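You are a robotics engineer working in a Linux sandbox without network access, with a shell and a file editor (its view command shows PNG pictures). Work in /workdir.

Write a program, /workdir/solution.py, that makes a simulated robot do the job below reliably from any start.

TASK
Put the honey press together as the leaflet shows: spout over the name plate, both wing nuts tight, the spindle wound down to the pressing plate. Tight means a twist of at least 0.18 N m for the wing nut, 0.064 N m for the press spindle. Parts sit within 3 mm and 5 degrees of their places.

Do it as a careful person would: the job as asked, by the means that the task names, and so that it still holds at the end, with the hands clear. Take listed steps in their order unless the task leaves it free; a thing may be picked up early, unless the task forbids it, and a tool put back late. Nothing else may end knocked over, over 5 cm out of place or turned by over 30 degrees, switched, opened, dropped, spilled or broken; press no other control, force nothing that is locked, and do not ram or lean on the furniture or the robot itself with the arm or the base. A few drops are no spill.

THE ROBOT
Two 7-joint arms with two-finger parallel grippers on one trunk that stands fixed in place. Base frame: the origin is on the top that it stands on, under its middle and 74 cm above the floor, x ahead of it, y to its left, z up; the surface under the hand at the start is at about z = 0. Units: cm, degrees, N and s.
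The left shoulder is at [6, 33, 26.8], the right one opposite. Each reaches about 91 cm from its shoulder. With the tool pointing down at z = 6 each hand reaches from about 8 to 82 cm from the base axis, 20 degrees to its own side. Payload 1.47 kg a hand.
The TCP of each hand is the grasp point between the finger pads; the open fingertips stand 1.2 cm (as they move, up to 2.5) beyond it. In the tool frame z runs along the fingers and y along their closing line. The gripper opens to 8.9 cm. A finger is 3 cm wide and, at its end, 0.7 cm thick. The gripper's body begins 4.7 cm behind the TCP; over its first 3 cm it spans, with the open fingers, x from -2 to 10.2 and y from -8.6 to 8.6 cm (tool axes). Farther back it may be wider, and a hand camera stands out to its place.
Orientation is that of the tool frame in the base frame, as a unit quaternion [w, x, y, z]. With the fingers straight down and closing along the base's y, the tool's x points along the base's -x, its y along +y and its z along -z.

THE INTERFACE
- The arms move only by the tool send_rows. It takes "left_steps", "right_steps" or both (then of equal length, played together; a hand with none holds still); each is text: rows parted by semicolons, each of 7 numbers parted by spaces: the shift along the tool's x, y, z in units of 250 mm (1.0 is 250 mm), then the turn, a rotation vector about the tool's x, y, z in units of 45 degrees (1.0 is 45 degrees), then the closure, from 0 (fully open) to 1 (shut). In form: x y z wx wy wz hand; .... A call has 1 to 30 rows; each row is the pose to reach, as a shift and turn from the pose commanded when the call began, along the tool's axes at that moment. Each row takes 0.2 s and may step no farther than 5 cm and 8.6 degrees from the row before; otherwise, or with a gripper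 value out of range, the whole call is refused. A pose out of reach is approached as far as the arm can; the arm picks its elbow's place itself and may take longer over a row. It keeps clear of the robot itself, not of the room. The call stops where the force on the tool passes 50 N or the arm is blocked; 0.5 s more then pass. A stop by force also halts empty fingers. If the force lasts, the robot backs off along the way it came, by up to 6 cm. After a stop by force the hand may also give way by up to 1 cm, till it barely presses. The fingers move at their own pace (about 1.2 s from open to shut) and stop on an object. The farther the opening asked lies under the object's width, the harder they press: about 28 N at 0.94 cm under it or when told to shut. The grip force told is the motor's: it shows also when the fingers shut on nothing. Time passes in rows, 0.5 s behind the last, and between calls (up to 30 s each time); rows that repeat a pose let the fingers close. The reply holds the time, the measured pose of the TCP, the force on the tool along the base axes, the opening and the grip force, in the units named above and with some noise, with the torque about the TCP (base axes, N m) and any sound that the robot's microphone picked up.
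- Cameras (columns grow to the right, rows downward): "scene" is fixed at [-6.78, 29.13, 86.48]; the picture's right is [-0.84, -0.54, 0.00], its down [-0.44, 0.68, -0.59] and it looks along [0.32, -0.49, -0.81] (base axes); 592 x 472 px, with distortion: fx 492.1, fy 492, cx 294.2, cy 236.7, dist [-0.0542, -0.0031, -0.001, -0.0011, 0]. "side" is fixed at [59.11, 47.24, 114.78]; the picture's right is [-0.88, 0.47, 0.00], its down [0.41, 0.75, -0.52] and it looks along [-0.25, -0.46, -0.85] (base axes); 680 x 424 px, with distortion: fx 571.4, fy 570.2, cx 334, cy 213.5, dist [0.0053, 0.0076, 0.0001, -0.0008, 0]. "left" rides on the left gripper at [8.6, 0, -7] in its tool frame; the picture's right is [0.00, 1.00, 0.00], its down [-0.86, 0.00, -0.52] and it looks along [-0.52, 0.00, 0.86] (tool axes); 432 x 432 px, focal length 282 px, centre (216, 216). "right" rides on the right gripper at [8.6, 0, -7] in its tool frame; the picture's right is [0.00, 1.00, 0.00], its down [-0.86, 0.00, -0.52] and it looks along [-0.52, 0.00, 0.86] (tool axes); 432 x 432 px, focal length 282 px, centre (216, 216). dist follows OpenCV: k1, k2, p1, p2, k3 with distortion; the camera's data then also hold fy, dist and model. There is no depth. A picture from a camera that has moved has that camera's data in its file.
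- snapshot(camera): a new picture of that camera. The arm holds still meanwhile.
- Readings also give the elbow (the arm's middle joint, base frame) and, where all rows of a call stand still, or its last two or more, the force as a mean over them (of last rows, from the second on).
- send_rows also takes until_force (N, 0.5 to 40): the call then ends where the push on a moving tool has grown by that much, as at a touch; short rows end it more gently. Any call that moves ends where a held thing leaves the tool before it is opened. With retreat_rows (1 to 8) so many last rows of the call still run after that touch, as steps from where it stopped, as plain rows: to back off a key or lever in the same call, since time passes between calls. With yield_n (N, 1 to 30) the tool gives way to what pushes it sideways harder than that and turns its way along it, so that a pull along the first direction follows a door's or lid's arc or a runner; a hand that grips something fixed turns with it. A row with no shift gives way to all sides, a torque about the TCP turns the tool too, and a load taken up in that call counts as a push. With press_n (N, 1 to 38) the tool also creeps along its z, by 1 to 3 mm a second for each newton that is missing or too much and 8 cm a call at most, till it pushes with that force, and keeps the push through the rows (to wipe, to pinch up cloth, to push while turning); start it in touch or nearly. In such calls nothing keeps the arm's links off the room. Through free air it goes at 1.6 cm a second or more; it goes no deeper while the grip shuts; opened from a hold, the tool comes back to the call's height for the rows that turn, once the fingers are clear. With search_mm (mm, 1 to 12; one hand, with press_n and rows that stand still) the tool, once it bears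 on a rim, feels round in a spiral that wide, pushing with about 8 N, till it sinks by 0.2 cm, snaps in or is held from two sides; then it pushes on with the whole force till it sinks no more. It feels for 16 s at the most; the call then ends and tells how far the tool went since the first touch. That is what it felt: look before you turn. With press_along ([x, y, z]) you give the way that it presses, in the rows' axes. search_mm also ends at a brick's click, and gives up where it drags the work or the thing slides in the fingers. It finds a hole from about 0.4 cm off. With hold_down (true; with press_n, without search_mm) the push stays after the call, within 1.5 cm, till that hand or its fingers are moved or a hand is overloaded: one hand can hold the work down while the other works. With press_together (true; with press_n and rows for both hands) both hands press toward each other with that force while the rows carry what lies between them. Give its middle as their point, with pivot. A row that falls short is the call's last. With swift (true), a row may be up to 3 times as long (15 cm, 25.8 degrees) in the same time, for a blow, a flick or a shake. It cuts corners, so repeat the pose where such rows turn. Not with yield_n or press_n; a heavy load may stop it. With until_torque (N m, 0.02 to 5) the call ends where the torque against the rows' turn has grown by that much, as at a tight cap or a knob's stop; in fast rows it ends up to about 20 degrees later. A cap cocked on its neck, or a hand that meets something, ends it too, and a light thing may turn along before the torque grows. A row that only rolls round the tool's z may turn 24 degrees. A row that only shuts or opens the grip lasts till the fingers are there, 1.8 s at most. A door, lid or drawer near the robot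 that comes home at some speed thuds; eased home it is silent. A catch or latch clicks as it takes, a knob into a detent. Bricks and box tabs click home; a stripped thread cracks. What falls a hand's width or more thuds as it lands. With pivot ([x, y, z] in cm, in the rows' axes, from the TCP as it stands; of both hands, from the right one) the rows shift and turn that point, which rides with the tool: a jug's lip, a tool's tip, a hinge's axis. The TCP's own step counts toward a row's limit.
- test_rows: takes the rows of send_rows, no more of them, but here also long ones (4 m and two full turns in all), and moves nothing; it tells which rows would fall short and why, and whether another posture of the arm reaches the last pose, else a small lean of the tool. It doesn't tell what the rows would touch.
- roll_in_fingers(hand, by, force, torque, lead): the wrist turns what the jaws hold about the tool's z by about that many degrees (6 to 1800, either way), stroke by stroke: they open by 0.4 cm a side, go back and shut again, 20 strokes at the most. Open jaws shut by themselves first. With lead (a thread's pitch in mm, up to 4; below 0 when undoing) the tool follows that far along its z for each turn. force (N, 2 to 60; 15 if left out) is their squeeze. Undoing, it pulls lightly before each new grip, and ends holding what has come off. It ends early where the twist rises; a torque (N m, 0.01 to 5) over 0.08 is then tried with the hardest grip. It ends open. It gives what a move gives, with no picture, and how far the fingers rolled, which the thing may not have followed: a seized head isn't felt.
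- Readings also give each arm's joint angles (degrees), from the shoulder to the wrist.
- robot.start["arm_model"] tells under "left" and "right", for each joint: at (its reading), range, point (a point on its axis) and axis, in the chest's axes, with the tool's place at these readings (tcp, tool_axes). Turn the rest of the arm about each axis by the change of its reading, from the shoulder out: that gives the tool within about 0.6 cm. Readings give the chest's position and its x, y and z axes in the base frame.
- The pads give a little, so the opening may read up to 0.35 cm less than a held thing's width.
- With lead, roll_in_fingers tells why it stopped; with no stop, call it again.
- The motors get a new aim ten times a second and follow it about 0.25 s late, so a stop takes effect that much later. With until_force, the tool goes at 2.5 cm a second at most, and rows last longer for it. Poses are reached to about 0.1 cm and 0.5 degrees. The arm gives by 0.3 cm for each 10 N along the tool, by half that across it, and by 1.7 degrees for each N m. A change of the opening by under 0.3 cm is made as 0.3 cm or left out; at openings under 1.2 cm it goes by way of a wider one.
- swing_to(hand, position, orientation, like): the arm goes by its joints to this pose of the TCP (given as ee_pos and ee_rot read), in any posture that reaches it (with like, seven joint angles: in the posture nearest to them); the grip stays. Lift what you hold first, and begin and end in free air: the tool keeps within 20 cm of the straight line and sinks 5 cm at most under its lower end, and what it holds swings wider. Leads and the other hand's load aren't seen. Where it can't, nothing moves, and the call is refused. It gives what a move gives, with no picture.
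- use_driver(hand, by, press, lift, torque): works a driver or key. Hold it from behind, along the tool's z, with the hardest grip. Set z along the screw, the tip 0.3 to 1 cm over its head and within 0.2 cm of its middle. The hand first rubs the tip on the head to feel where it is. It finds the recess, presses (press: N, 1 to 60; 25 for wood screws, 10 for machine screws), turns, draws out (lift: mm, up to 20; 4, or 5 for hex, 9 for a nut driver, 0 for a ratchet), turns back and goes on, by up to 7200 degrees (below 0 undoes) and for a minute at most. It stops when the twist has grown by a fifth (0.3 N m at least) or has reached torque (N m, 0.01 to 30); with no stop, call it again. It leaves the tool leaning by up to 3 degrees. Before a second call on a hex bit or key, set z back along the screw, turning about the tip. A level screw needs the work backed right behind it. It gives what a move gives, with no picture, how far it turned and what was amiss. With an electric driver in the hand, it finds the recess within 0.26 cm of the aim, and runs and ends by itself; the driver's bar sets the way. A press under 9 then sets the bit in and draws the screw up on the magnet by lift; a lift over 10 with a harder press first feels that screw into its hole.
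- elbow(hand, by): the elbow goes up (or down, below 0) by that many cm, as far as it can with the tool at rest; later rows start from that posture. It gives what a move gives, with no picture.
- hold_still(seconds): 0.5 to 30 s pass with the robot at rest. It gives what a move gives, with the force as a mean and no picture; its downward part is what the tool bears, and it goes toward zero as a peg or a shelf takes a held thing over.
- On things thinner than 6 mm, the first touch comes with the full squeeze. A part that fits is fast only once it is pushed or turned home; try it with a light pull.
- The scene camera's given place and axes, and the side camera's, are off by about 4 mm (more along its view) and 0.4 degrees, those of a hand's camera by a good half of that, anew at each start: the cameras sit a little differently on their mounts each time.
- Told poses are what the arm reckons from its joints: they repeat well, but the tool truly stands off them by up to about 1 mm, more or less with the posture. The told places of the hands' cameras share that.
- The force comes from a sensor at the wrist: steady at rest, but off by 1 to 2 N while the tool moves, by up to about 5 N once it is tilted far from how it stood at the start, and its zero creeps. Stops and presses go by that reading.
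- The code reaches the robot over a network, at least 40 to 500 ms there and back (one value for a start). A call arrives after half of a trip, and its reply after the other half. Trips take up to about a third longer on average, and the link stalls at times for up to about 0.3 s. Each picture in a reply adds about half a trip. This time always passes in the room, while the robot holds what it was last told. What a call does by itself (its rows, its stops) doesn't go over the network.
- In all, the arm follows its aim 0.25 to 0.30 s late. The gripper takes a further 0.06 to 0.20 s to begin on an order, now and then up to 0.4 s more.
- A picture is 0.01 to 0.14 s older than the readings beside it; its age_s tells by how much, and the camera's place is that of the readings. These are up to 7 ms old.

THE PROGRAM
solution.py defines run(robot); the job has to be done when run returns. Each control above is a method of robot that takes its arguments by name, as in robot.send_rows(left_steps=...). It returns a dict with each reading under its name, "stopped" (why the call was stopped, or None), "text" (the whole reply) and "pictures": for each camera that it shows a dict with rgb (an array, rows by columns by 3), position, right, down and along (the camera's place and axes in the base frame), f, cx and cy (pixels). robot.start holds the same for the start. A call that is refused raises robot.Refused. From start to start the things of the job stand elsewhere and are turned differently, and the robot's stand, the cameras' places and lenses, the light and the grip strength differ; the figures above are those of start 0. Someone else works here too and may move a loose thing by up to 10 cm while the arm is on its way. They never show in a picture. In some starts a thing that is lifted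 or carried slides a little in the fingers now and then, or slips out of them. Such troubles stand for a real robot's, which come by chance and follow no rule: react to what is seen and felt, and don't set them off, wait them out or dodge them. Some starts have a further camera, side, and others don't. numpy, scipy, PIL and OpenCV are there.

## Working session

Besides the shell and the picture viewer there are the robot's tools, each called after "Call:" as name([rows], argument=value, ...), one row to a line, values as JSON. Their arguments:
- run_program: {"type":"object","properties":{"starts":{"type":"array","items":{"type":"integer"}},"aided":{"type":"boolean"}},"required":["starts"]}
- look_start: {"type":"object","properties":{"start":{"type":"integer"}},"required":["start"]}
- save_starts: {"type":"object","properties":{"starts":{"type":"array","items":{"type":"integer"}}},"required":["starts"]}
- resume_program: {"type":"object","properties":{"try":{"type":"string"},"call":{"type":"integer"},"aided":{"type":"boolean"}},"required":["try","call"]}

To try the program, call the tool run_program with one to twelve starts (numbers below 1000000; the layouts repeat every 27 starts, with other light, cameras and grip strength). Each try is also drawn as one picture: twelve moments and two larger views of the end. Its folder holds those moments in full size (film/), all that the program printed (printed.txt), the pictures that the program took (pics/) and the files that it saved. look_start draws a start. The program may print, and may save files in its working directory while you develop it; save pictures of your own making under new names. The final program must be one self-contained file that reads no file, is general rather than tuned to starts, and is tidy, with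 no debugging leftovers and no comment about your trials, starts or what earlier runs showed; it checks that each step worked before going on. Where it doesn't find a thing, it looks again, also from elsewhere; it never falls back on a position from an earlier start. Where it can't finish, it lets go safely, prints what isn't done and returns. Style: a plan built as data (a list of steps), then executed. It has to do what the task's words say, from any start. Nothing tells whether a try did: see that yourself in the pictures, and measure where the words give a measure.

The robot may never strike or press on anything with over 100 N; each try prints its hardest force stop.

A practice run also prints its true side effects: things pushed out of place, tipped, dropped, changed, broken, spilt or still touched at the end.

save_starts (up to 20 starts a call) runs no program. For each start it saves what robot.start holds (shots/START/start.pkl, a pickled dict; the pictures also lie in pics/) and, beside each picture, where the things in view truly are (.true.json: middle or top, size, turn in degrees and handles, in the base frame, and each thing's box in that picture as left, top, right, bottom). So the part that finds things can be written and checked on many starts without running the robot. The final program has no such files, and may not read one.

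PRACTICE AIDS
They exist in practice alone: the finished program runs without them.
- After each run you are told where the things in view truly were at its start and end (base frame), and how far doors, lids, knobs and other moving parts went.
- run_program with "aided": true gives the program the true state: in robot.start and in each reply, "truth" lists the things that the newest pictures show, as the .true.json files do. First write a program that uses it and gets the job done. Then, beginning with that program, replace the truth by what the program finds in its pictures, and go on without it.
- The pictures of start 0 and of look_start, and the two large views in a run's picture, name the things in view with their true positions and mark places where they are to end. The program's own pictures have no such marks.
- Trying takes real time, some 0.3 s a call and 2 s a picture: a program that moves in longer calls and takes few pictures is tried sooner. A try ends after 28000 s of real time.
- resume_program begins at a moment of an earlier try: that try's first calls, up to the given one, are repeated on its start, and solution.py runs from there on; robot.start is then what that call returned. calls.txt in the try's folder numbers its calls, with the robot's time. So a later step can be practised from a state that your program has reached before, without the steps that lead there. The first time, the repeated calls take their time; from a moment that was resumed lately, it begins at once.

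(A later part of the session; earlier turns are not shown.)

```bash
cd /workdir && cat src/65_move.py src/70_scout.py
```

```text
# ---------------------------------------------------------------------------- moving about

PARKED = {'left': np.array([-10.0, -20, 0, 95, 0, 105, 0]), 'right': np.array([90.0, 15, -90, 70, 15, 110, 0])}


class NoRoom(Setback):
    """The arm cannot get there and keep clear of the room."""


def kind_of(name):
    return name.split()[0]


def shape_of(name, T):
    return placed(SHAPES[kind_of(name)], T)


def lifted(T, spheres, height):
    """A pose raised, if need be, until the spheres that ride with it are above a height."""
    return shift(z=max(0, height - np.min(apply(T, spheres[:, :3])[:, 2] - spheres[:, 3]))) @ T


class Bench:
    """What is known of the room: the table's corner between two walls, the things and the clutter.

    Until it has been seen, the walls are taken to be as near as the arms allow, and the back of
    the table to be full of tall things.
    """

    def __init__(self):
        self.corner = np.array([64.0, -47.0])
        self.clutter = [box((45, 200), (-200, 200), (0, 28))]
        self.poses = {}

    def things(self, without=()):
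        return self.clutter + [solid for name, T in self.poses.items() if name not in without for solid in shape_of(name, T)]

    def travel_height(self):
        """The height above which the hand and its load clear the press."""
        return 3 + max([STUD_TOP + 1.2] + [solid.corners[:, 2].max() for name, T in self.poses.items()
                                           if name != 'leaflet' for solid in shape_of(name, T)])

    def solids(self, without=(), floor=0):
        x, y = self.corner
        return [box((-40, 200), (-200, 200), (-50, floor)), box((x, 300), (-300, 300), (0, 300)),
                box((-300, 300), (-300, y), (0, 300))] + self.things(without)


class Mover:
    """Takes one arm at a time to where it is needed, while the other is parked.

    The hand travels high, and goes straight down to its work and straight up from it.
    """

    def __init__(self, robot, bench):
        readings = dict(robot.start)
        self.bench = bench
        self.arms = [Arm(robot, side, readings) for side in ('right', 'left')]

    def other(self, arm):
        return self.arms[1 - self.arms.index(arm)]

    def rest_of_robot(self, arm, posture):
        other = self.other(arm)
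        return np.concatenate([beads(*piece) for piece in MAST] + [other.chain.column, other.chain.body(posture, WIDEST)])

    def room(self, arm, openings, without=()):
        return Room(self.bench.solids([*without, arm.held]), self.rest_of_robot(arm, PARKED[self.other(arm).side]), openings)

    def travel(self, arm, held, load, openings=None, parked=True):
        """The room for travel with a part at the pose load in the hand."""
        spheres = bulk(kind_of(held)) if held else np.zeros((0, 4))
        spheres[:, :3] = apply(load if held else np.eye(4), spheres[:, :3])
        other = self.other(arm)
        return Room(self.bench.solids([held], floor=10), self.rest_of_robot(arm, PARKED[other.side] if parked else other.joints),
                    openings or (arm.opening,), spheres)

    def rise(self, arm):
        up = lifted(arm.tool, self.travel(arm, arm.held, arm.load).hand, self.bench.travel_height())
        if apart(arm.tool, up)[0] > 0.5:
            arm.move(up, step=2)

    def swing(self, arm, posture, room):
        for _ in range(3):
            way = arm.chain.way(arm.joints, posture, room, tilt=20 if arm.held else 180)
            if way and all(arm.swing(q) for q in way):
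                return
            if not way:
                break
        raise NoRoom(f'there is no clear way for the {arm.side} arm')

    def park(self, arm):
        if np.abs(arm.joints - PARKED[arm.side]).max() > 12:
            self.rise(arm)
            self.swing(arm, PARKED[arm.side], self.travel(arm, arm.held, arm.load, parked=False))

    def plan(self, arm, routes, openings=None, without=(), carrying=None):
        """The routes that this arm can run, best first. Each gains two corners at the height for
        travel: one well clear of the walls, and one straight above its beginning.

        With carrying, a (part, load, posture), the plan is for a later moment.
        """
        if not routes:
            return []
        if carrying is None:
            self.rise(arm)
        held, load, posture = carrying or (arm.held, arm.load, arm.joints)
        travel, height = self.travel(arm, held, load, openings), self.bench.travel_height()
        tops = np.array([lifted(route.corners[0], travel.hand, height) for route in routes])
        entries = np.array([shift(-x, y) @ tops for x in (0, 2) for y in (0, 2)])
        first = np.argmax([travel.hand_gap(tools) >= 0 for tools in entries], 0)
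        routes = [Route([entries[first[k], k], tops[k], *route.corners], route.cost, route.choice)
                  for k, route in enumerate(routes)]
        routes = solve(arm.chain, posture, routes, self.room(arm, openings or (arm.opening,), without), travel)
        return [route for route in routes if not held or route.straight or route.posture[5] * posture[5] > 0]

    def start(self, arm, routes):
        """Brings the arm above the beginning of the first planned route that it can get to."""
        self.park(self.other(arm))
        tried = []
        for route in routes:
            if len(tried) < 6 and all(np.abs(route.posture - posture).max() > 25 for posture in tried):
                tried.append(route.posture)
                with contextlib.suppress(NoRoom):
                    if route.straight:
                        arm.move(route.corners[0])
                    else:
                        self.swing(arm, route.posture, self.travel(arm, arm.held, arm.load))
                    arm.move(route.corners[1])
                    return route
        raise NoRoom(f'the {arm.side} arm has no room')

    def go(self, arm, routes, openings=None, without=()):
        return self.start(arm, self.plan(arm, routes, openings, without))

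    def look(self, arm, point, distances, tilts, azimuths, spots=None, without=()):
        """Takes a picture of a point. The choices are dicts of value: cost; spots should be in sight."""
        routes = []
        for (distance, a), (tilt, b), (azimuth, c) in itertools.product(distances.items(), tilts.items(), azimuths.items()):
            tool = viewpoint(point, azimuth, tilt, distance)
            hidden = 0 if spots is None else np.mean(concealed((tool @ CAMERA)[:3, 3], spots, self.bench.things(without)))
            routes.append(Route([tool], a + b + c + 8 * hidden))
        arm.move(self.go(arm, routes).corners[-1], step=2)
        return arm.picture()


def viewpoint(point, azimuth, tilt, distance):
    """The tool pose that shows a point a little above the picture's middle, clear of the fingers."""
    sight = np.array([-math.sin(math.radians(24)), 0, math.cos(math.radians(24))])
    return shift(*point) @ turn('z', azimuth + 180) @ DOWN @ turn('y', tilt) @ shift(*-(CAMERA[:3, 3] + distance * sight))


def around(azimuth):
    """Azimuths to choose from, with their costs."""
    return {azimuth + aside: abs(aside) / 25 for aside in (0, 30, -30, 60, -60)}


# ---------------------------------------------------------------------------- looking about

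STATIONS = [(33, -32, 180), (33, 8, 180), (30, 22, 90), (30, -5, 0), (36, -30, 0), (26, -52, -30)]
LARGE = ('leaflet', 'rest', 'basket', 'pan', 'plate', 'bar')
SMALL = ('spindle', 'nut 1', 'nut 2')
FIRM = 0.27         # the least support that a fit from close by must have


class Scout:
    """Keeps the bench up to date by looking."""

    def __init__(self, mover):
        self.mover, self.bench, self.poses = mover, mover.bench, mover.bench.poses
        self.mounted = set()        # the parts that are on the press and move with it
        self.calibrated, self.surveys = set(), 0
        feet = [arm.chain.shoulder[:2] for arm in mover.arms] + [(0, 0)]
        self.robot = [tube(radius, span, at=shift(*foot)) for foot in feet for radius, span in ((6.8, (0, 2)), (5, (0, 22)))]

    def area(self, views, cell, middle=None, radius=None, without=()):
        x, y = self.bench.corner
        low, high = np.array([1, y + 0.5]), np.array([x - 0.5, 52])
        if middle is not None:
            low, high = np.maximum(low, middle[:2] - radius), np.minimum(high, middle[:2] + radius)
        return Map(views, low, high, cell, self.robot + self.bench.things(without))

    def survey(self):
        """Looks over the whole table, each time from other places, and finds all that is loose."""
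        arm, views = self.mover.arms[0], []
        arm.open(WIDEST)
        aside = 5 * math.sin(2.3 * self.surveys)
        for x, y, azimuth in STATIONS:
            point = (x - aside, max(y + aside, self.bench.corner[1] + 15), 0)
            with contextlib.suppress(NoRoom):
                views.append(self.mover.look(arm, point, {52: 0, 46: 1}, {24: 0, 12: 0.7}, around(azimuth + 4 * aside)))
            if views and 'frame' not in self.poses:
                low, high = Map(views, (0, -90), (95, 40), 0.4, []).extent()
                self.bench.corner = np.array([max(high[0], self.bench.corner[0]), min(low[1], self.bench.corner[1])])
        self.surveys += 1
        self.find_frame(views)
        if arm not in self.calibrated:
            views += self.calibrate(arm)
        self.find_loose(views)

    def find_frame(self, views):
        area = self.area(views, 0.4)
        area.known = self.robot
        fits = identify(area, 'frame')
        if not fits or fits[0].score < 0.3:
            raise Setback('the frame is not in sight')
        old = self.poses.setdefault('frame', fits[0].pose)
        self.move_press(min((fits[0].pose @ turn('z', a) for a in (0, 180)), key=lambda T: apart(old, T)[1]))

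    def move_press(self, frame):
        change = frame @ inverse(self.poses['frame'])
        for name in self.mounted | {'frame'}:
            self.poses[name] = change @ self.poses[name]

    def find_loose(self, views):
        def merit(fit):
            return fit.score * fit.support / (1 + (apart(fit.pose, self.poses['frame'])[0] / 60) ** 2)

        self.bench.clutter = []
        for name in set(LARGE + SMALL) - self.mounted:
            self.poses.pop(name, None)
        for names, cell in ((LARGE, 0.4), (SMALL, 0.25)):
            for name in names:
                if name not in self.mounted:
                    fits = [fit for fit in identify(self.area(views, cell), kind_of(name)) if merit(fit) > 0.06]
                    if fits:
                        self.poses[name] = max(fits, key=merit).pose
            self.bench.clutter = self.bench.clutter or self.area(views, 0.4).clutter()
        if 'pan' in self.poses.keys() - self.mounted:
            self.find_spout(views)

    def find_spout(self, views):
        guesses = [self.poses['pan'] @ turn('z', yaw) for yaw in range(0, 360, 4)]
        along = np.array([(x, y, 1.3) for y in (0, -1.2, 1.2) for x in (6.8, 7.4, 8.0, 8.5)])
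        points = np.concatenate([apply(T, along) for T in guesses])
        hiders = self.robot + self.bench.things(['pan']) + shape_of('pan', guesses[0])[:1]
        shows = np.array([view.sees(points, hiders) for view in views])
        match = np.array([pick_up(view.colours['grey'], view.project(points)[None])[0] for view in views])
        grey = (np.sum(match * shows, 0) / (np.sum(shows, 0) + 0.05)).reshape(len(guesses), 3, -1).mean(2)
        self.poses['pan'] = guesses[ndimage.uniform_filter1d(grey @ [1, -0.5, -0.5], 3, mode='wrap').argmax()]

    def calibrate(self, arm):
        """Looks at the frame from four sides and finds from that how the camera sits on the hand."""
        views, frame = [], standing(*self.poses['frame'][:2, 3], 0, heading(self.poses['frame']))
        for azimuth in (-90, 0, 90, 180):
            with contextlib.suppress(NoRoom):
                views.append(self.mover.look(arm, apply(frame, np.array([0, 0, 4])), {30: 0, 35: 1}, {0: 0, 10: 1}, around(azimuth)))
        solids, others = SHAPES['frame'], [solid for name in self.mounted for solid in shape_of(name, self.poses[name])]
        sights = [(view, solids, lambda v, told=view.told: inverse(told @ nudge(v[:6])) @ frame @ nudge(v[6:]), others)
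                  for view in views]
        fit = fit_edges(sights, (0.15, 0.15, 0.3, 0.2, 0.2, 0.15, 0.6, 0.6, 0.005, 0.02, 0.02, 2), (8, 4, 2, 2))
        if len(views) < 3 or fit.support < FIRM:
            raise Setback('the frame does not show clearly from all sides')
        arm.mount = fit.values[:6]
        self.calibrated.add(arm)
        self.move_press(frame @ nudge(fit.values[6:]))
        return views

    def name_plate(self):
        """Turns the frame's pose so that the name plate is on its -x side."""
        arm = self.mover.arms[0]
        face = np.array([(-6.75, y, 1.1) for y in [*np.linspace(-3, 3, 12), *np.linspace(4.2, 6, 6), *np.linspace(-6, -4.2, 6)]])
        sides = sorted((self.poses['frame'] @ turn('z', a) for a in (0, 180)), key=lambda T: -T[0, 0])
        for side in sides:
            points = apply(side, face)
            choices = {heading(side) + 180 + aside: abs(aside) / 40 for aside in (0, 20, -20, 40, -40)}
            with contextlib.suppress(NoRoom):
                view = self.mover.look(arm, points.mean(0), {28: 0, 34: 0.5}, {0: 0, 10: 1}, choices, points)
                shows = view.sees(points, self.bench.things())
                green = pick_up(view.rgb, view.project(points)[None])[0, :, 1]
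                middle, flanks = green[:12][shows[:12]], green[12:][shows[12:]]
                if min(len(middle), len(flanks)) > 3 and np.median(middle) > 1.35 * np.median(flanks):
                    self.poses['frame'] = side
                    return
        raise Setback('the name plate is not in sight')

    def pose_of(self, name):
        if name not in self.poses:
            raise Setback(f'the {kind_of(name)} is not in sight')
        return self.poses[name]

    def close_views(self, name, distance):
        """Two pictures of a part from different sides, by the first arm that has room for them."""
        middle = apply(self.pose_of(name), bulk(kind_of(name))[:, :3]).mean(0)
        spots = middle + np.c_[np.r_[circle(1.5, 4), [(0, 0)]], np.full(5, 0.5)]
        distances, tilts = {distance: 0, distance + 5: 1, distance + 11: 2}, {0: 0, 15: 0.7}
        for arm in self.mover.arms:
            with contextlib.suppress(NoRoom):
                first = self.mover.look(arm, middle, distances, tilts, dict.fromkeys(range(0, 360, 45), 0), spots, [name])
                azimuths = {heading(arm.tool) + a: (180 - abs(a)) / 60 for a in (180, 135, -135, 90, -90, 60, -60)}
                views = [first, self.mover.look(arm, middle, distances, tilts, azimuths, spots, [name])]
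                if arm not in self.calibrated:
                    self.calibrate(arm)
                return middle, views
        raise NoRoom(f'no arm has room to look at the {kind_of(name)}')

    def inspect(self, name):
        """Finds from close by how a small part lies."""
        middle, views = self.close_views(name, 18 if kind_of(name) == 'nut' else 22)
        area = self.area(views, 0.15, middle, 9, [name])
        fits = identify(area, kind_of(name), 2)
        if not fits or fits[0].support < FIRM:
            raise Setback(f'the {kind_of(name)} is no longer where it was')
        self.poses[name] = fits[0].pose

    def hiders(self, views, without):
        """What may hide a thing in these pictures: the other things, and what the hand holds."""
        arm = views[0].arm
        held = shape_of(arm.held, arm.tool @ arm.load) if arm.held else []
        return held + self.bench.things([*without, *(arm.held for arm in self.mover.arms)])

    def refit(self, name, views, leeway, reaches=(12, 5, 2)):
        """Corrects the pose of a thing that should be about where it was. leeway is along the base axes."""
        T = self.pose_of(name)
        leeway = np.sqrt(np.reshape(leeway, (2, 3)) ** 2 @ T[:3, :3] ** 2).ravel()
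        fit = fit_pose(views, SHAPES[kind_of(name)], T, leeway, reaches, self.hiders(views, [name]))
        if fit.support < FIRM or apart(T, fit.pose)[0] > 1:
            raise Setback(f'the {kind_of(name)} is no longer where it was')
        self.poses[name] = fit.pose
        return fit.pose

    def refit_press(self, views, reaches=(12, 5, 2)):
        """Corrects the pose of the frame, together with all that is on it."""
        names, T = self.mounted | {'frame'}, self.poses['frame']
        solids = [solid for name in sorted(names) for solid in shape_of(name, inverse(T) @ self.poses[name])]
        fit = fit_pose(views, solids, standing(*T[:2, 3], 0, heading(T)), (0.3, 0.3, 0.08, 0.12, 0.12, 1), reaches,
                       self.hiders(views, names))
        if fit.support < FIRM or apart(T, fit.pose)[0] > 1:
            raise Setback('the frame is no longer where it was')
        self.move_press(fit.pose)

    def in_hand(self, arm, view):
        """Finds how the held part sits in the fingers, even if it has slid in them."""
        pads = shift(z=fingertip(arm.opening) - 0.7)
        solids, others = shape_of(arm.held, inverse(pads) @ arm.load), self.bench.things([arm.held])
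        fit = fit_pose([view], solids, pads, (0.15, 0.05, 0.15, 1.5, 4, 2), (12, 5, 2), others, held=True)
        if fit.support < FIRM:
            raise Setback(f'the {kind_of(arm.held)} does not sit in the fingers as it should')
        arm.load = fit.pose @ inverse(pads) @ arm.load
```

```bash
cd /workdir && cat src/80_job.py src/90_plan.py dev/aid.py dev/trace.py
```

```text
# ---------------------------------------------------------------------------- the work

@dataclass
class Thread:
    pitch: float
    end: float          # the height of the part when it is wound down
    twist: float        # N m to which it is tightened
    period: float       # the turn after which it offers the same grip
    grip: Grip


@dataclass
class Seat:
    """A part's place in the frame's axes; for a threaded part, the place where the thread takes."""
    at: np.ndarray
    yaws: tuple         # the turns that it may have there
    entry: float        # how far above its place it first meets the press
    below: str = None   # the part that it is lined up with, if that is not the frame
    thread: Thread = None


ANY = tuple(range(0, 360, 30))
NUT = Thread(0.125, SHOULDER + BAR_TOP, 0.26, 180, Grip(pinch((0, 0, 1.9), 90, 0, 0.45, 0.33), 0.33, 5.4))
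SCREW = Thread(0.6, 12.25, 0.14, 60, Grip(pinch((0, 0, 8.4), 30, 0, 1.0, 4.5), 4.5, 6.6))
SEATS = {
    'pan': Seat(shift(z=BASE_TOP), (180,), 0.5),
    'basket': Seat(shift(z=BASE_TOP + PAN_FLOOR), ANY, 0.7, 'pan'),
    'plate': Seat(shift(z=BASE_TOP + PAN_FLOOR + COMB_TOP), ANY, 2.8, 'basket'),
    'bar': Seat(shift(z=SHOULDER), (90, -90), 2.5),
    'nut 1': Seat(shift(0, -POST, STUD_TOP - 0.2), ANY, 0.2, None, NUT),
    'nut 2': Seat(shift(0, POST, STUD_TOP - 0.2), ANY, 0.2, None, NUT),
    'spindle': Seat(shift(z=SHOULDER + BUSH_TOP - 0.6), ANY, 0.6, 'bar', SCREW),
}
HOVER = 0.5         # the gap at which a part is lined up
FIRST_TURN = 45     # a threaded part is turned by so much before it is let go


class Job:
    """The steps of the work. Each raises a Setback unless it sees or feels that it has worked."""

    def __init__(self, robot):
        self.bench = Bench()
        self.mover = Mover(robot, self.bench)
        self.scout, self.poses = Scout(self.mover), self.bench.poses

    def prepare(self):
        for arm in self.mover.arms:
            arm.move(shift(z=max(0, 38 - arm.tool[2, 3])) @ arm.tool)
        self.scout.survey()
        self.scout.name_plate()

    # ---- taking and putting down

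    def picks(self, arm, name, grips, onward):
        """The arm's routes to those of the grips that leave the hand room to go on; best first."""
        T, found = self.scout.pose_of(name), []
        high = lifted(T, bulk(kind_of(name)), self.bench.travel_height())
        for opening in sorted({grip.opening for grip in grips}):
            group = sorted((grip for grip in grips if grip.opening == opening), key=lambda grip: grip.cost)
            openings = opening, min(grip.width for grip in group)
            tools = sampled([[shift(z=4) @ T @ grip.at, T @ grip.at] for grip in group], 1)
            gaps = self.mover.room(arm, [opening]).hand_gap(tools.reshape(-1, 4, 4)).reshape(len(group), -1).min(1)
            room, routes, taken = self.mover.room(arm, openings, [name]), [], set()
            for k in np.argsort([grip.cost for grip in group] + crowding(gaps)):
                grip = group[k]
                if gaps[k] >= 0 and grip.at[:3, :3].tobytes() not in taken:
                    corners = np.array([route.corners for route in onward(inverse(grip.at))])
                    gap = room.hand_gap(corners.reshape(-1, 4, 4)).reshape(len(corners), -1).min(1).max()
                    if gap >= 0:
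                        taken.add(grip.at[:3, :3].tobytes())
                        routes.append(Route([high @ grip.at, T @ grip.at], grip.cost + crowding(gap), grip))
            found += self.mover.plan(arm, routes, openings, [name])
        return sorted(found, key=lambda route: route.cost)

    def choose(self, name, grips, onward):
        """An arm, and its routes to a grip after which it can run one of the routes onward(load)."""
        for arm in self.mover.arms:
            picks, totals = self.picks(arm, name, grips, onward), {}
            for pick in picks:
                grip, load = pick.choice, inverse(pick.choice.at)
                if grip not in totals and len(totals) < 8 and pick.cost + 1.5 < min(totals.values(), default=np.inf):
                    puts = self.mover.plan(arm, onward(load), (grip.opening, grip.width), [name], (name, load, pick.posture))
                    totals[grip] = pick.cost + puts[0].cost if puts else np.inf
            if min(totals.values(), default=np.inf) < np.inf:
                return arm, [pick for pick in picks if pick.choice is min(totals, key=totals.get)]
        raise NoRoom(f'there is no room to take the {kind_of(name)}')

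    def above(self, name, grip):
        """The tool pose with the fingertips just over a part, straight above a grip."""
        T = self.poses[name]
        top = max(solid.corners[:, 2].max() for solid in shape_of(name, T))
        tips = apply(T @ grip.at, finger_spheres(grip.opening)[:, :3])[:, 2].min()
        return shift(z=top + 1.5 - tips) @ T @ grip.at

    def lower(self, arm, goal):
        if arm.feel(goal) > 0.3:
            raise Setback(f'something is in the way of the {arm.side} hand')

    def clasp(self, arm, name, grip):
        arm.open(0)
        arm.rest()
        if abs(arm.opening - grip.width) > min(0.6, 0.1 + grip.width / 5):
            raise Setback(f'the fingers did not close on the {kind_of(name)}')

    def take(self, name, grips, onward):
        arm, routes = self.choose(name, grips, onward)
        grip = routes[0].choice
        arm.open(grip.opening)
        self.mover.start(arm, routes)
        for _ in range(2):
            self.scout.refit(name, [arm.picture()], (0.3, 0.3, 0.06, 0.3, 0.3, 3))
            self.lower(arm, self.above(name, grip))
        arm.move(self.above(name, grip), exact=True)
        self.lower(arm, self.poses[name] @ grip.at)
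        self.clasp(arm, name, grip)
        arm.held, arm.load, arm.grip = name, inverse(grip.at), grip
        self.scout.mounted.discard(name)
        self.mover.rise(arm)
        self.scout.in_hand(arm, arm.picture())
        return arm

    def let_go(self, arm):
        self.poses[arm.held], arm.held = arm.tool @ arm.load, None
        arm.open(arm.grip.opening)
        self.mover.rise(arm)

    def free_spots(self, name, attitudes):
        """Poses on the table that are well clear of all else, each with the cost of its attitude."""
        frame = self.poses['frame'][:3, 3]
        places = np.array([(x, y, 1.0) for x in range(18, 50, 3) for y in frame[1] + np.arange(-30, 31, 3)])
        room = np.min([solid.distance(places) for solid in self.bench.solids([name])[1:] + self.scout.robot], 0)
        best = np.argsort(np.linalg.norm(places - frame, axis=1) / 20 - np.minimum(room, 11))[:12:3]
        spots = []
        for rank, attitude in enumerate(pose(axes=T[:3, :3]) for T in attitudes):
            corners = np.concatenate([solid.corners for solid in shape_of(name, attitude)])
            attitude = shift(*-corners.mean(0)[:2], -corners[:, 2].min()) @ attitude
            spots += [(standing(x, y, 0, yaw) @ attitude, 0.4 * rank) for x, y, _ in places[best] for yaw in range(0, 360, 45)]
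        return spots

    def ways_down(self, spots, load):
        return [Route([T @ inverse(load)], cost) for T, cost in spots]

    def put_down(self, arm, spots):
        route = self.mover.go(arm, self.ways_down(spots, arm.load), (arm.opening, arm.grip.opening))
        self.lower(arm, shift(z=1) @ route.corners[-1])
        if arm.feel(shift(z=-0.5) @ route.corners[-1], 0.1, 3) > 1.1:
            raise Setback(f'the {kind_of(arm.held)} does not reach the table')
        self.let_go(arm)

    def make_room(self, name):
        """Moves a part out into the open. A lying nut is stood up there, if the grip allows it."""
        T, attitudes = self.poses[name], [self.poses[name]]
        grips = rough_grips(kind_of(name), T)
        if kind_of(name) == 'nut' and lean(T) > 25:
            side = math.copysign(1, T[2, 1])
            attitudes = [turn('x', side * 90)]
            across = [grip for grip in grips if abs(grip.at[0, 1]) > 0.98]
            with contextlib.suppress(NoRoom):
                return self.move_aside(name, across, [turn('x', side * angle) for angle in (5, 15, 25)])
        self.move_aside(name, grips, attitudes)

    def move_aside(self, name, grips, attitudes):
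        spots = self.free_spots(name, attitudes)
        self.put_down(self.take(name, grips, lambda load: self.ways_down(spots, load)), spots)

    def clear_way(self, name):
        """Moves a small part aside now if the built-up press would leave no room to take it."""
        self.scout.inspect(name)
        now = dict(self.poses)
        try:
            for part in ('pan', 'basket', 'plate', 'bar'):
                self.poses[part] = self.place_of(part, SEATS[part].yaws[0])
            self.choose(name, fitting_grips(kind_of(name), now[name]), lambda load: self.ways_on(name, load))
            return
        except NoRoom:
            pass
        finally:
            self.poses.update(now)
        with contextlib.suppress(NoRoom):
            self.make_room(name)

    # ---- putting parts on the press

    def place_of(self, name, yaw):
        seat = SEATS[name]
        T = self.poses['frame'] @ seat.at
        x, y, _ = apply(self.poses[seat.below], np.array([0, 0, seat.entry])) if seat.below else T[:3, 3]
        return standing(x, y, T[2, 3], heading(T) + yaw)

    def ways_on(self, name, load):
        seat, at = SEATS[name], inverse(load)
        turns = (0, -FIRST_TURN) if seat.thread else (0,)
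        return [Route([shift(z=seat.entry + HOVER) @ self.place_of(name, yaw) @ at]
                      + [self.place_of(name, yaw + more) @ at for more in turns], 0, yaw) for yaw in seat.yaws]

    def line_up(self, arm, yaw):
        """Brings the held part just over its place, going by pictures that show them both."""
        name, seat = arm.held, SEATS[arm.held]
        for _ in range(5):
            view = arm.picture()
            self.scout.in_hand(arm, view)
            self.scout.refit_press([view])
            if seat.below:
                self.scout.refit(seat.below, [view], (0.06, 0.06, 0.02, 0.05, 0.05, 0.3), (3, 2))
            hover = shift(z=seat.entry + HOVER) @ self.place_of(name, yaw)
            off = difference(hover, arm.tool @ arm.load)
            if np.linalg.norm(off[:2]) < 0.04 and abs(off[2]) < 0.2 and np.linalg.norm(off[3:]) < 0.8:
                return
            if off[2] > 2:
                self.lower(arm, shift(z=1) @ hover @ inverse(arm.load))
            arm.move(hover @ inverse(arm.load), step=0.5, exact=True)

    def press(self, arm, force, unloaded):
        """The options for a call that presses straight down; unloaded is the reading in free air."""
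        return {'press_n': float(np.clip(force + unloaded[2], 1, 15)), 'press_along': (-arm.tool[2, :3]).tolist()}

    def insert(self, arm, yaw, search):
        """Lowers the lined-up part; tells whether it went home, or for a thread, whether it holds."""
        seat, place = SEATS[arm.held], self.place_of(arm.held, yaw)
        hover, unloaded = arm.tool, arm.reading('force')

        def height():
            return (arm.tool @ arm.load)[2, 3] - place[2, 3]

        def sink():
            arm.feel(shift(z=-0.4 - height()) @ arm.tool, 0.07 if seat.thread else 0.14, 4)

        sink()
        if search and height() > seat.entry - 0.3:
            arm.send([np.zeros(6)] * 2, search_mm=4, **self.press(arm, 6, unloaded))
            sink()
        if seat.thread:
            arm.orbit((arm.tool @ arm.load)[:3, 3], FIRST_TURN, 0, 5, **self.press(arm, 5, unloaded))
            arm.rest()
            home = height() < 0.3 and arm.feel(shift(z=0.8) @ arm.tool, 0.07, 4) > 0.35
        else:
            home = height() < 0.25
        if not home:
            arm.feel(shift(z=hover[2, 3] - arm.tool[2, 3]) @ arm.tool, 0.2, 8)
            arm.move(hover)
        return home

    def mount(self, name):
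        """Takes a part and sets it in its place, or starts it on its thread."""
        def onward(load):
            return self.ways_on(name, load)

        for moved in range(3):
            if name in SMALL:
                self.scout.inspect(name)
            try:
                arm = self.take(name, fitting_grips(kind_of(name), self.scout.pose_of(name)), onward)
                break
            except NoRoom:
                if moved == 2:
                    raise
                self.make_room(name)
        yaw = self.mover.go(arm, onward(arm.load), (arm.opening, arm.grip.opening)).choice
        for search in (False, True, True):
            self.line_up(arm, yaw)
            if self.insert(arm, yaw, search):
                self.let_go(arm)
                return self.check(name)
        raise Setback(f'the {kind_of(name)} does not go into its place')

    def check(self, name):
        """Looks from two sides whether a part that was let go sits in its place."""
        seat = SEATS[name]
        _, views = self.scout.close_views(name, 22)
        self.scout.refit_press(views)
        T = self.scout.refit(name, views, (0.2, 0.2, 0.15, 1, 1, 10 if seat.thread else 2))
        off = difference(self.poses['frame'] @ seat.at, T)
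        turned = min(abs(wrap(heading(T) - heading(self.poses['frame']) - yaw)) for yaw in seat.yaws)
        if np.linalg.norm(off[:2]) > 0.27 or off[2] > 0.25 or lean(T) > 3.5 or (seat.yaws != ANY and turned > 3):
            raise Setback(f'the {kind_of(name)} does not sit in its place')
        self.scout.mounted.add(name)

    # ---- threads

    def reach_round(self, name):
        """Brings a hand over a threaded part and finds its axis from both ends of a stroke.

        Gives the arm and the part's heading at which a stroke ends.
        """
        thread, T = SEATS[name].thread, self.poses[name]
        grip, (x, y, z) = thread.grip, T[:3, 3]
        routes = [Route([standing(x, y, height, yaw - turned) @ grip.at
                         for height, turned in ((z, 0), (z, 95), (thread.end, 190))], 0, yaw - 185) for yaw in ANY]
        arm = self.mover.arms[0]
        arm.open(grip.opening)
        route = self.mover.go(arm, routes, (grip.opening, grip.width), [name])
        self.lower(arm, shift(z=2.5) @ route.corners[2])
        views = [arm.picture()]
        arm.roll(180)
        views.append(arm.picture())
        T = self.scout.refit(name, views, (0.2, 0.2, 0.1, 0.3, 0.3, 10))
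        ahead = 185 - (route.choice + 185 - heading(T)) % thread.period
        self.poses[name] = standing(*T[:3, 3], route.choice + ahead)
        arm.roll(5 - ahead)
        arm.move(shift(z=2) @ self.poses[name] @ grip.at, exact=True)
        self.lower(arm, self.poses[name] @ grip.at)
        return arm, route.choice

    def wind(self, name):
        """Winds a started part down stroke by stroke, and tightens it in small steps."""
        thread = SEATS[name].thread
        grip, snug = thread.grip, False
        arm, last = self.reach_round(name)

        def ahead():
            return wrap(heading(self.poses[name]) - last - 90) + 90

        def screw(angle, **options):
            before, T = heading(arm.tool), self.poses[name]
            reply = arm.orbit(T[:3, 3], angle, thread.pitch, **options)
            turned = wrap(before - heading(arm.tool) - 90) + 90
            self.poses[name] = shift(z=-thread.pitch * turned / 360) @ T @ turn('z', -turned)
            return reply

        while self.poses[name][2, 3] > thread.end - 0.35:
            arm.move(self.poses[name] @ grip.at, exact=True)
            arm.rest()
            free = arm.reading('ft_torque')[2]
            self.clasp(arm, name, grip)
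            if not snug and ahead() > 3:
                snug = bool(screw(ahead(), until_torque=0.06)['stopped'])
            while snug and ahead() > 3:
                screw(3)
                arm.rest()
                if arm.reading('ft_torque')[2] - free >= thread.twist:
                    arm.open(grip.opening)
                    self.mover.rise(arm)
                    return self.check_wound(name)
            arm.open(grip.opening)
            arm.roll(-180)
            self.poses[name] = self.poses[name] @ turn('z', 180)
        raise Setback(f'the {kind_of(name)} does not get tight')

    def check_wound(self, name):
        _, views = self.scout.close_views(name, 20)
        self.scout.refit_press(views)
        T = self.scout.refit(name, views, (0.1, 0.1, 0.2, 0.3, 0.3, 10))
        if T[2, 3] - self.poses['frame'][2, 3] > SEATS[name].thread.end + 0.25:
            raise Setback(f'the {kind_of(name)} is not wound down')

    # ---- setbacks

    def clear_hands(self):
        """Puts down what is held, opens the fingers and lifts the hands."""
        for arm in self.mover.arms:
            arm.rest()
            if arm.held and arm.opening < arm.grip.width / 2:
                arm.held = None
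            if arm.held:
                self.put_down(arm, [(self.poses[arm.held], -3), *self.free_spots(arm.held, [self.poses[arm.held]])])
            arm.open(max(arm.opening + 1, 2.6) if arm.reading('grasp_force') > 5 else arm.opening)
            self.mover.rise(arm)

    def recover(self):
        self.clear_hands()
        if 'frame' in self.poses:
            self.scout.survey()


# ---------------------------------------------------------------------------- the plan

@dataclass
class Step:
    title: str
    action: object
    parts: tuple = ()


PLAN = [
    Step('find the press and its parts', Job.prepare),
    Step('see that the first wing nut stays within reach', Job.clear_way, ('nut 1',)),
    Step('see that the second wing nut stays within reach', Job.clear_way, ('nut 2',)),
    Step('see that the spindle stays within reach', Job.clear_way, ('spindle',)),
    Step('set the drip pan in the frame, spout over the name plate', Job.mount, ('pan',)),
    Step('stand the basket in the pan', Job.mount, ('basket',)),
    Step('lay the pressing plate in the basket', Job.mount, ('plate',)),
    Step('put the cross bar on the posts', Job.mount, ('bar',)),
    Step('start the first wing nut', Job.mount, ('nut 1',)),
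    Step('tighten the first wing nut', Job.wind, ('nut 1',)),
    Step('start the second wing nut', Job.mount, ('nut 2',)),
    Step('tighten the second wing nut', Job.wind, ('nut 2',)),
    Step('start the spindle in the bar', Job.mount, ('spindle',)),
    Step('wind the spindle down to the plate', Job.wind, ('spindle',)),
]
ATTEMPTS = 5


def carry_out(job, step):
    """Tries a step until it has worked; tells whether it has."""
    for attempt in range(ATTEMPTS):
        try:
            if attempt:
                job.recover()
            step.action(job, *step.parts)
            return True
        except Setback as setback:
            print(f'{step.title}: {setback}')
    return False


def run(robot):
    job = Job(robot)
    left = list(itertools.dropwhile(lambda step: carry_out(job, step), PLAN))
    with contextlib.suppress(Setback):
        job.clear_hands()
    print('Not done: ' + '; '.join(step.title for step in left) if left else 'The honey press is assembled.')

# ---- development helpers
import pickle, time, re
np.set_printoptions(precision=2, suppress=True, linewidth=170)
import builtins
def log(*a):
    with open('log.txt', 'a') as f: builtins.print(*a, file=f)
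class Spy:
    """Logs calls and stores pictures with readings."""
    def __init__(s, robot):
        s._r = robot; s.start = robot.start; s.Refused = robot.Refused; s.n = 0; s.last = dict(robot.start); s.tag = ''; s.quiet = False; s.extra = {}
    def __getattr__(s, fn):
        def f(**kw):
            r = getattr(s._r, fn)(**kw); s.n += 1
            s.last.update({k: v for k, v in r.items() if k != 'pictures'})
            if fn == 'snapshot':
                pickle.dump({'pic': r['pictures'][kw['camera']], 'tag': s.tag, 'cam': kw['camera'], 'extra': s.extra, 'reply': {k: v for k, v in s.last.items() if k not in ('pictures', 'arm_model')}}, open('s%04d_%s.pkl' % (s.n, s.tag), 'wb'))
                return r
            side = kw.get('hand') or ('left' if 'left_steps' in kw else 'right')
            odd = [l for l in r['text'].split('\n') if l and not re.match(r'(time|left_|right_|chest|stops so far|hardest press|(left|right) joints allow)', l)]
            opts = {k: v for k, v in kw.items() if 'steps' not in k and k not in ('position', 'orientation', 'like', 'hand')}
            if 'time' in r and (not s.quiet or odd or r['stopped']):
                log('  #%d t%.0f %s %s %s p%s F%s T%s w%.2f g%.0f' % (s.n, r['time'], fn, side[0], opts or '', r[side + '_ee_pos'], r[side + '_force'], r[side + '_ft_torque'], r[side + '_gripper_width'], r[side + '_grasp_force']),
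                      ('dq %.1f' % np.abs(np.array(kw['like']) - r[side + '_joint angles']).max()) if 'like' in kw else '', ('STOP ' + str(r['stopped'])[:75]) if r['stopped'] else '', ' | '.join(l for l in odd if l != r['stopped']), ('q%s' % r[side + '_joint angles']) if odd or fn == 'swing_to' else '')
            return r
        return f
NAMES = {'drip pan': 'pan', 'comb basket': 'basket', 'pressing plate': 'plate', 'cross bar': 'bar', 'wing nut': 'nut', 'press spindle': 'spindle', 'spindle rest': 'rest', 'honey press frame': 'frame', 'honey press leaflet': 'leaflet'}
def true_pose(t):
    k = NAMES[t['name']]; c = t['centre']; yaw = t['yaw']
    if k == 'frame': return standing(c[0], c[1], 0, yaw + 90)
    if k == 'leaflet': return standing(c[0], c[1], 0, yaw + 90)
    if k == 'pan': return standing(c[0], c[1], c[2] - 1.5, yaw - 90) @ shift(-1.5)
    return standing(*c, yaw) @ turn('x', t['tilt']) @ shift(z=-t['size'][2] / 2)
def true_world(things):
    W = {}
    for t in things:
        if t['name'] in NAMES: W.setdefault(NAMES[t['name']], []).append(true_pose(t))
    return W

# ---- development wrapper
import traceback
_run = run
def _truth(spy):
    return true_world(spy.last.get('truth') or []) if spy.last.get('truth') else {}
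def _fmt(T):
    return '%s h%.1f l%.1f' % (T[:3, 3], heading(T), lean(T))
def _err(spy, name, T):
    L = _truth(spy).get(kind_of(name))
    if not L: return ''
    P = min(L, key=lambda P: apart(P, T)[0])
    return 'err%s dh%.1f' % (T[:3, 3] - P[:3, 3], wrap(heading(T) - heading(P), 180))
def _trace(cls, name, after=None):
    f = getattr(cls, name)
    def g(self, *a, **k):
        SPY.depth += 1; t0 = time.process_time()
        if after is None: log('%s> %s %s' % ('>' * SPY.depth, name, [x for x in a if isinstance(x, (str, int, float))])); SPY.tag = name
        try:
            r = f(self, *a, **k)
            if after: after(self, r, *a)
            return r
        except Setback as e:
            log('%s! %s: %s' % ('!' * SPY.depth, name, e)); raise
        finally:
            SPY.depth -= 1
    setattr(cls, name, g)
_fit_pose = fit_pose
def fit_pose(*a, **k):
    SPY.fit = _fit_pose(*a, **k); return SPY.fit
def _sup(): return 'sup %.2f n%d d%s' % (SPY.fit.support, SPY.fit.count, SPY.fit.values)
for n in ('prepare', 'clear_way', 'mount', 'take', 'put_down', 'make_room', 'line_up', 'insert', 'check', 'reach_round', 'wind', 'check_wound', 'recover', 'clear_hands', 'let_go', 'final_check'):
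    if hasattr(Job, n): _trace(Job, n)
for n in ('survey', 'calibrate', 'name_plate', 'inspect'):
    _trace(Scout, n)
_trace(Scout, 'refit', lambda s, r, name, *a: log('    refit', name, _fmt(r), _sup(), _err(SPY, name, r)))
_trace(Scout, 'refit_press', lambda s, r, *a: log('    refit press', _fmt(s.poses['frame']), _sup(), _err(SPY, 'frame', s.poses['frame'])))
_trace(Scout, 'in_hand', lambda s, r, arm, *a: log('    in hand', arm.held, _fmt(arm.tool @ arm.load), _sup(), _err(SPY, arm.held, arm.tool @ arm.load)))
_trace(Scout, 'inspect', lambda s, r, name: log('    inspected', name, _fmt(s.poses[name]), _err(SPY, name, s.poses[name])))
_trace(Scout, 'calibrate', lambda s, r, arm: log('    mount', arm.mount))
_trace(Scout, 'survey', lambda s, r: [log('    found', n, _fmt(T)) for n, T in s.poses.items()] + [log('    corner', s.bench.corner, 'clutter', [(c.at[:2, 3], round(c.radius, 1)) for c in s.bench.clutter])])
_trace(Job, 'choose', lambda s, r, name, *a: log('    chose', name, r[0].side, 'tilt %.0f w%.1f' % (180 - lean(r[1][0].corners[-1]), r[1][0].choice.width), 'q', r[1][0].posture.round()))
_picture = Arm.picture
def picture(self):
    SPY.extra = {'poses': dict(SPY.job.poses), 'mount': self.mount, 'held': self.held, 'load': self.load, 'corner': SPY.job.bench.corner, 'mounted': set(SPY.job.scout.mounted)}
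    return _picture(self)
Arm.picture = picture
_init = Job.__init__
def init(self, robot):
    _init(self, robot); SPY.job = self
Job.__init__ = init
def run(robot):
    global SPY
    SPY = Spy(robot); SPY.depth = 0
    try: _run(SPY)
    except Exception:
        log(traceback.format_exc()); print(traceback.format_exc()[-600:])
    print('calls', SPY.n, 'cpu %.0f' % time.process_time())
```

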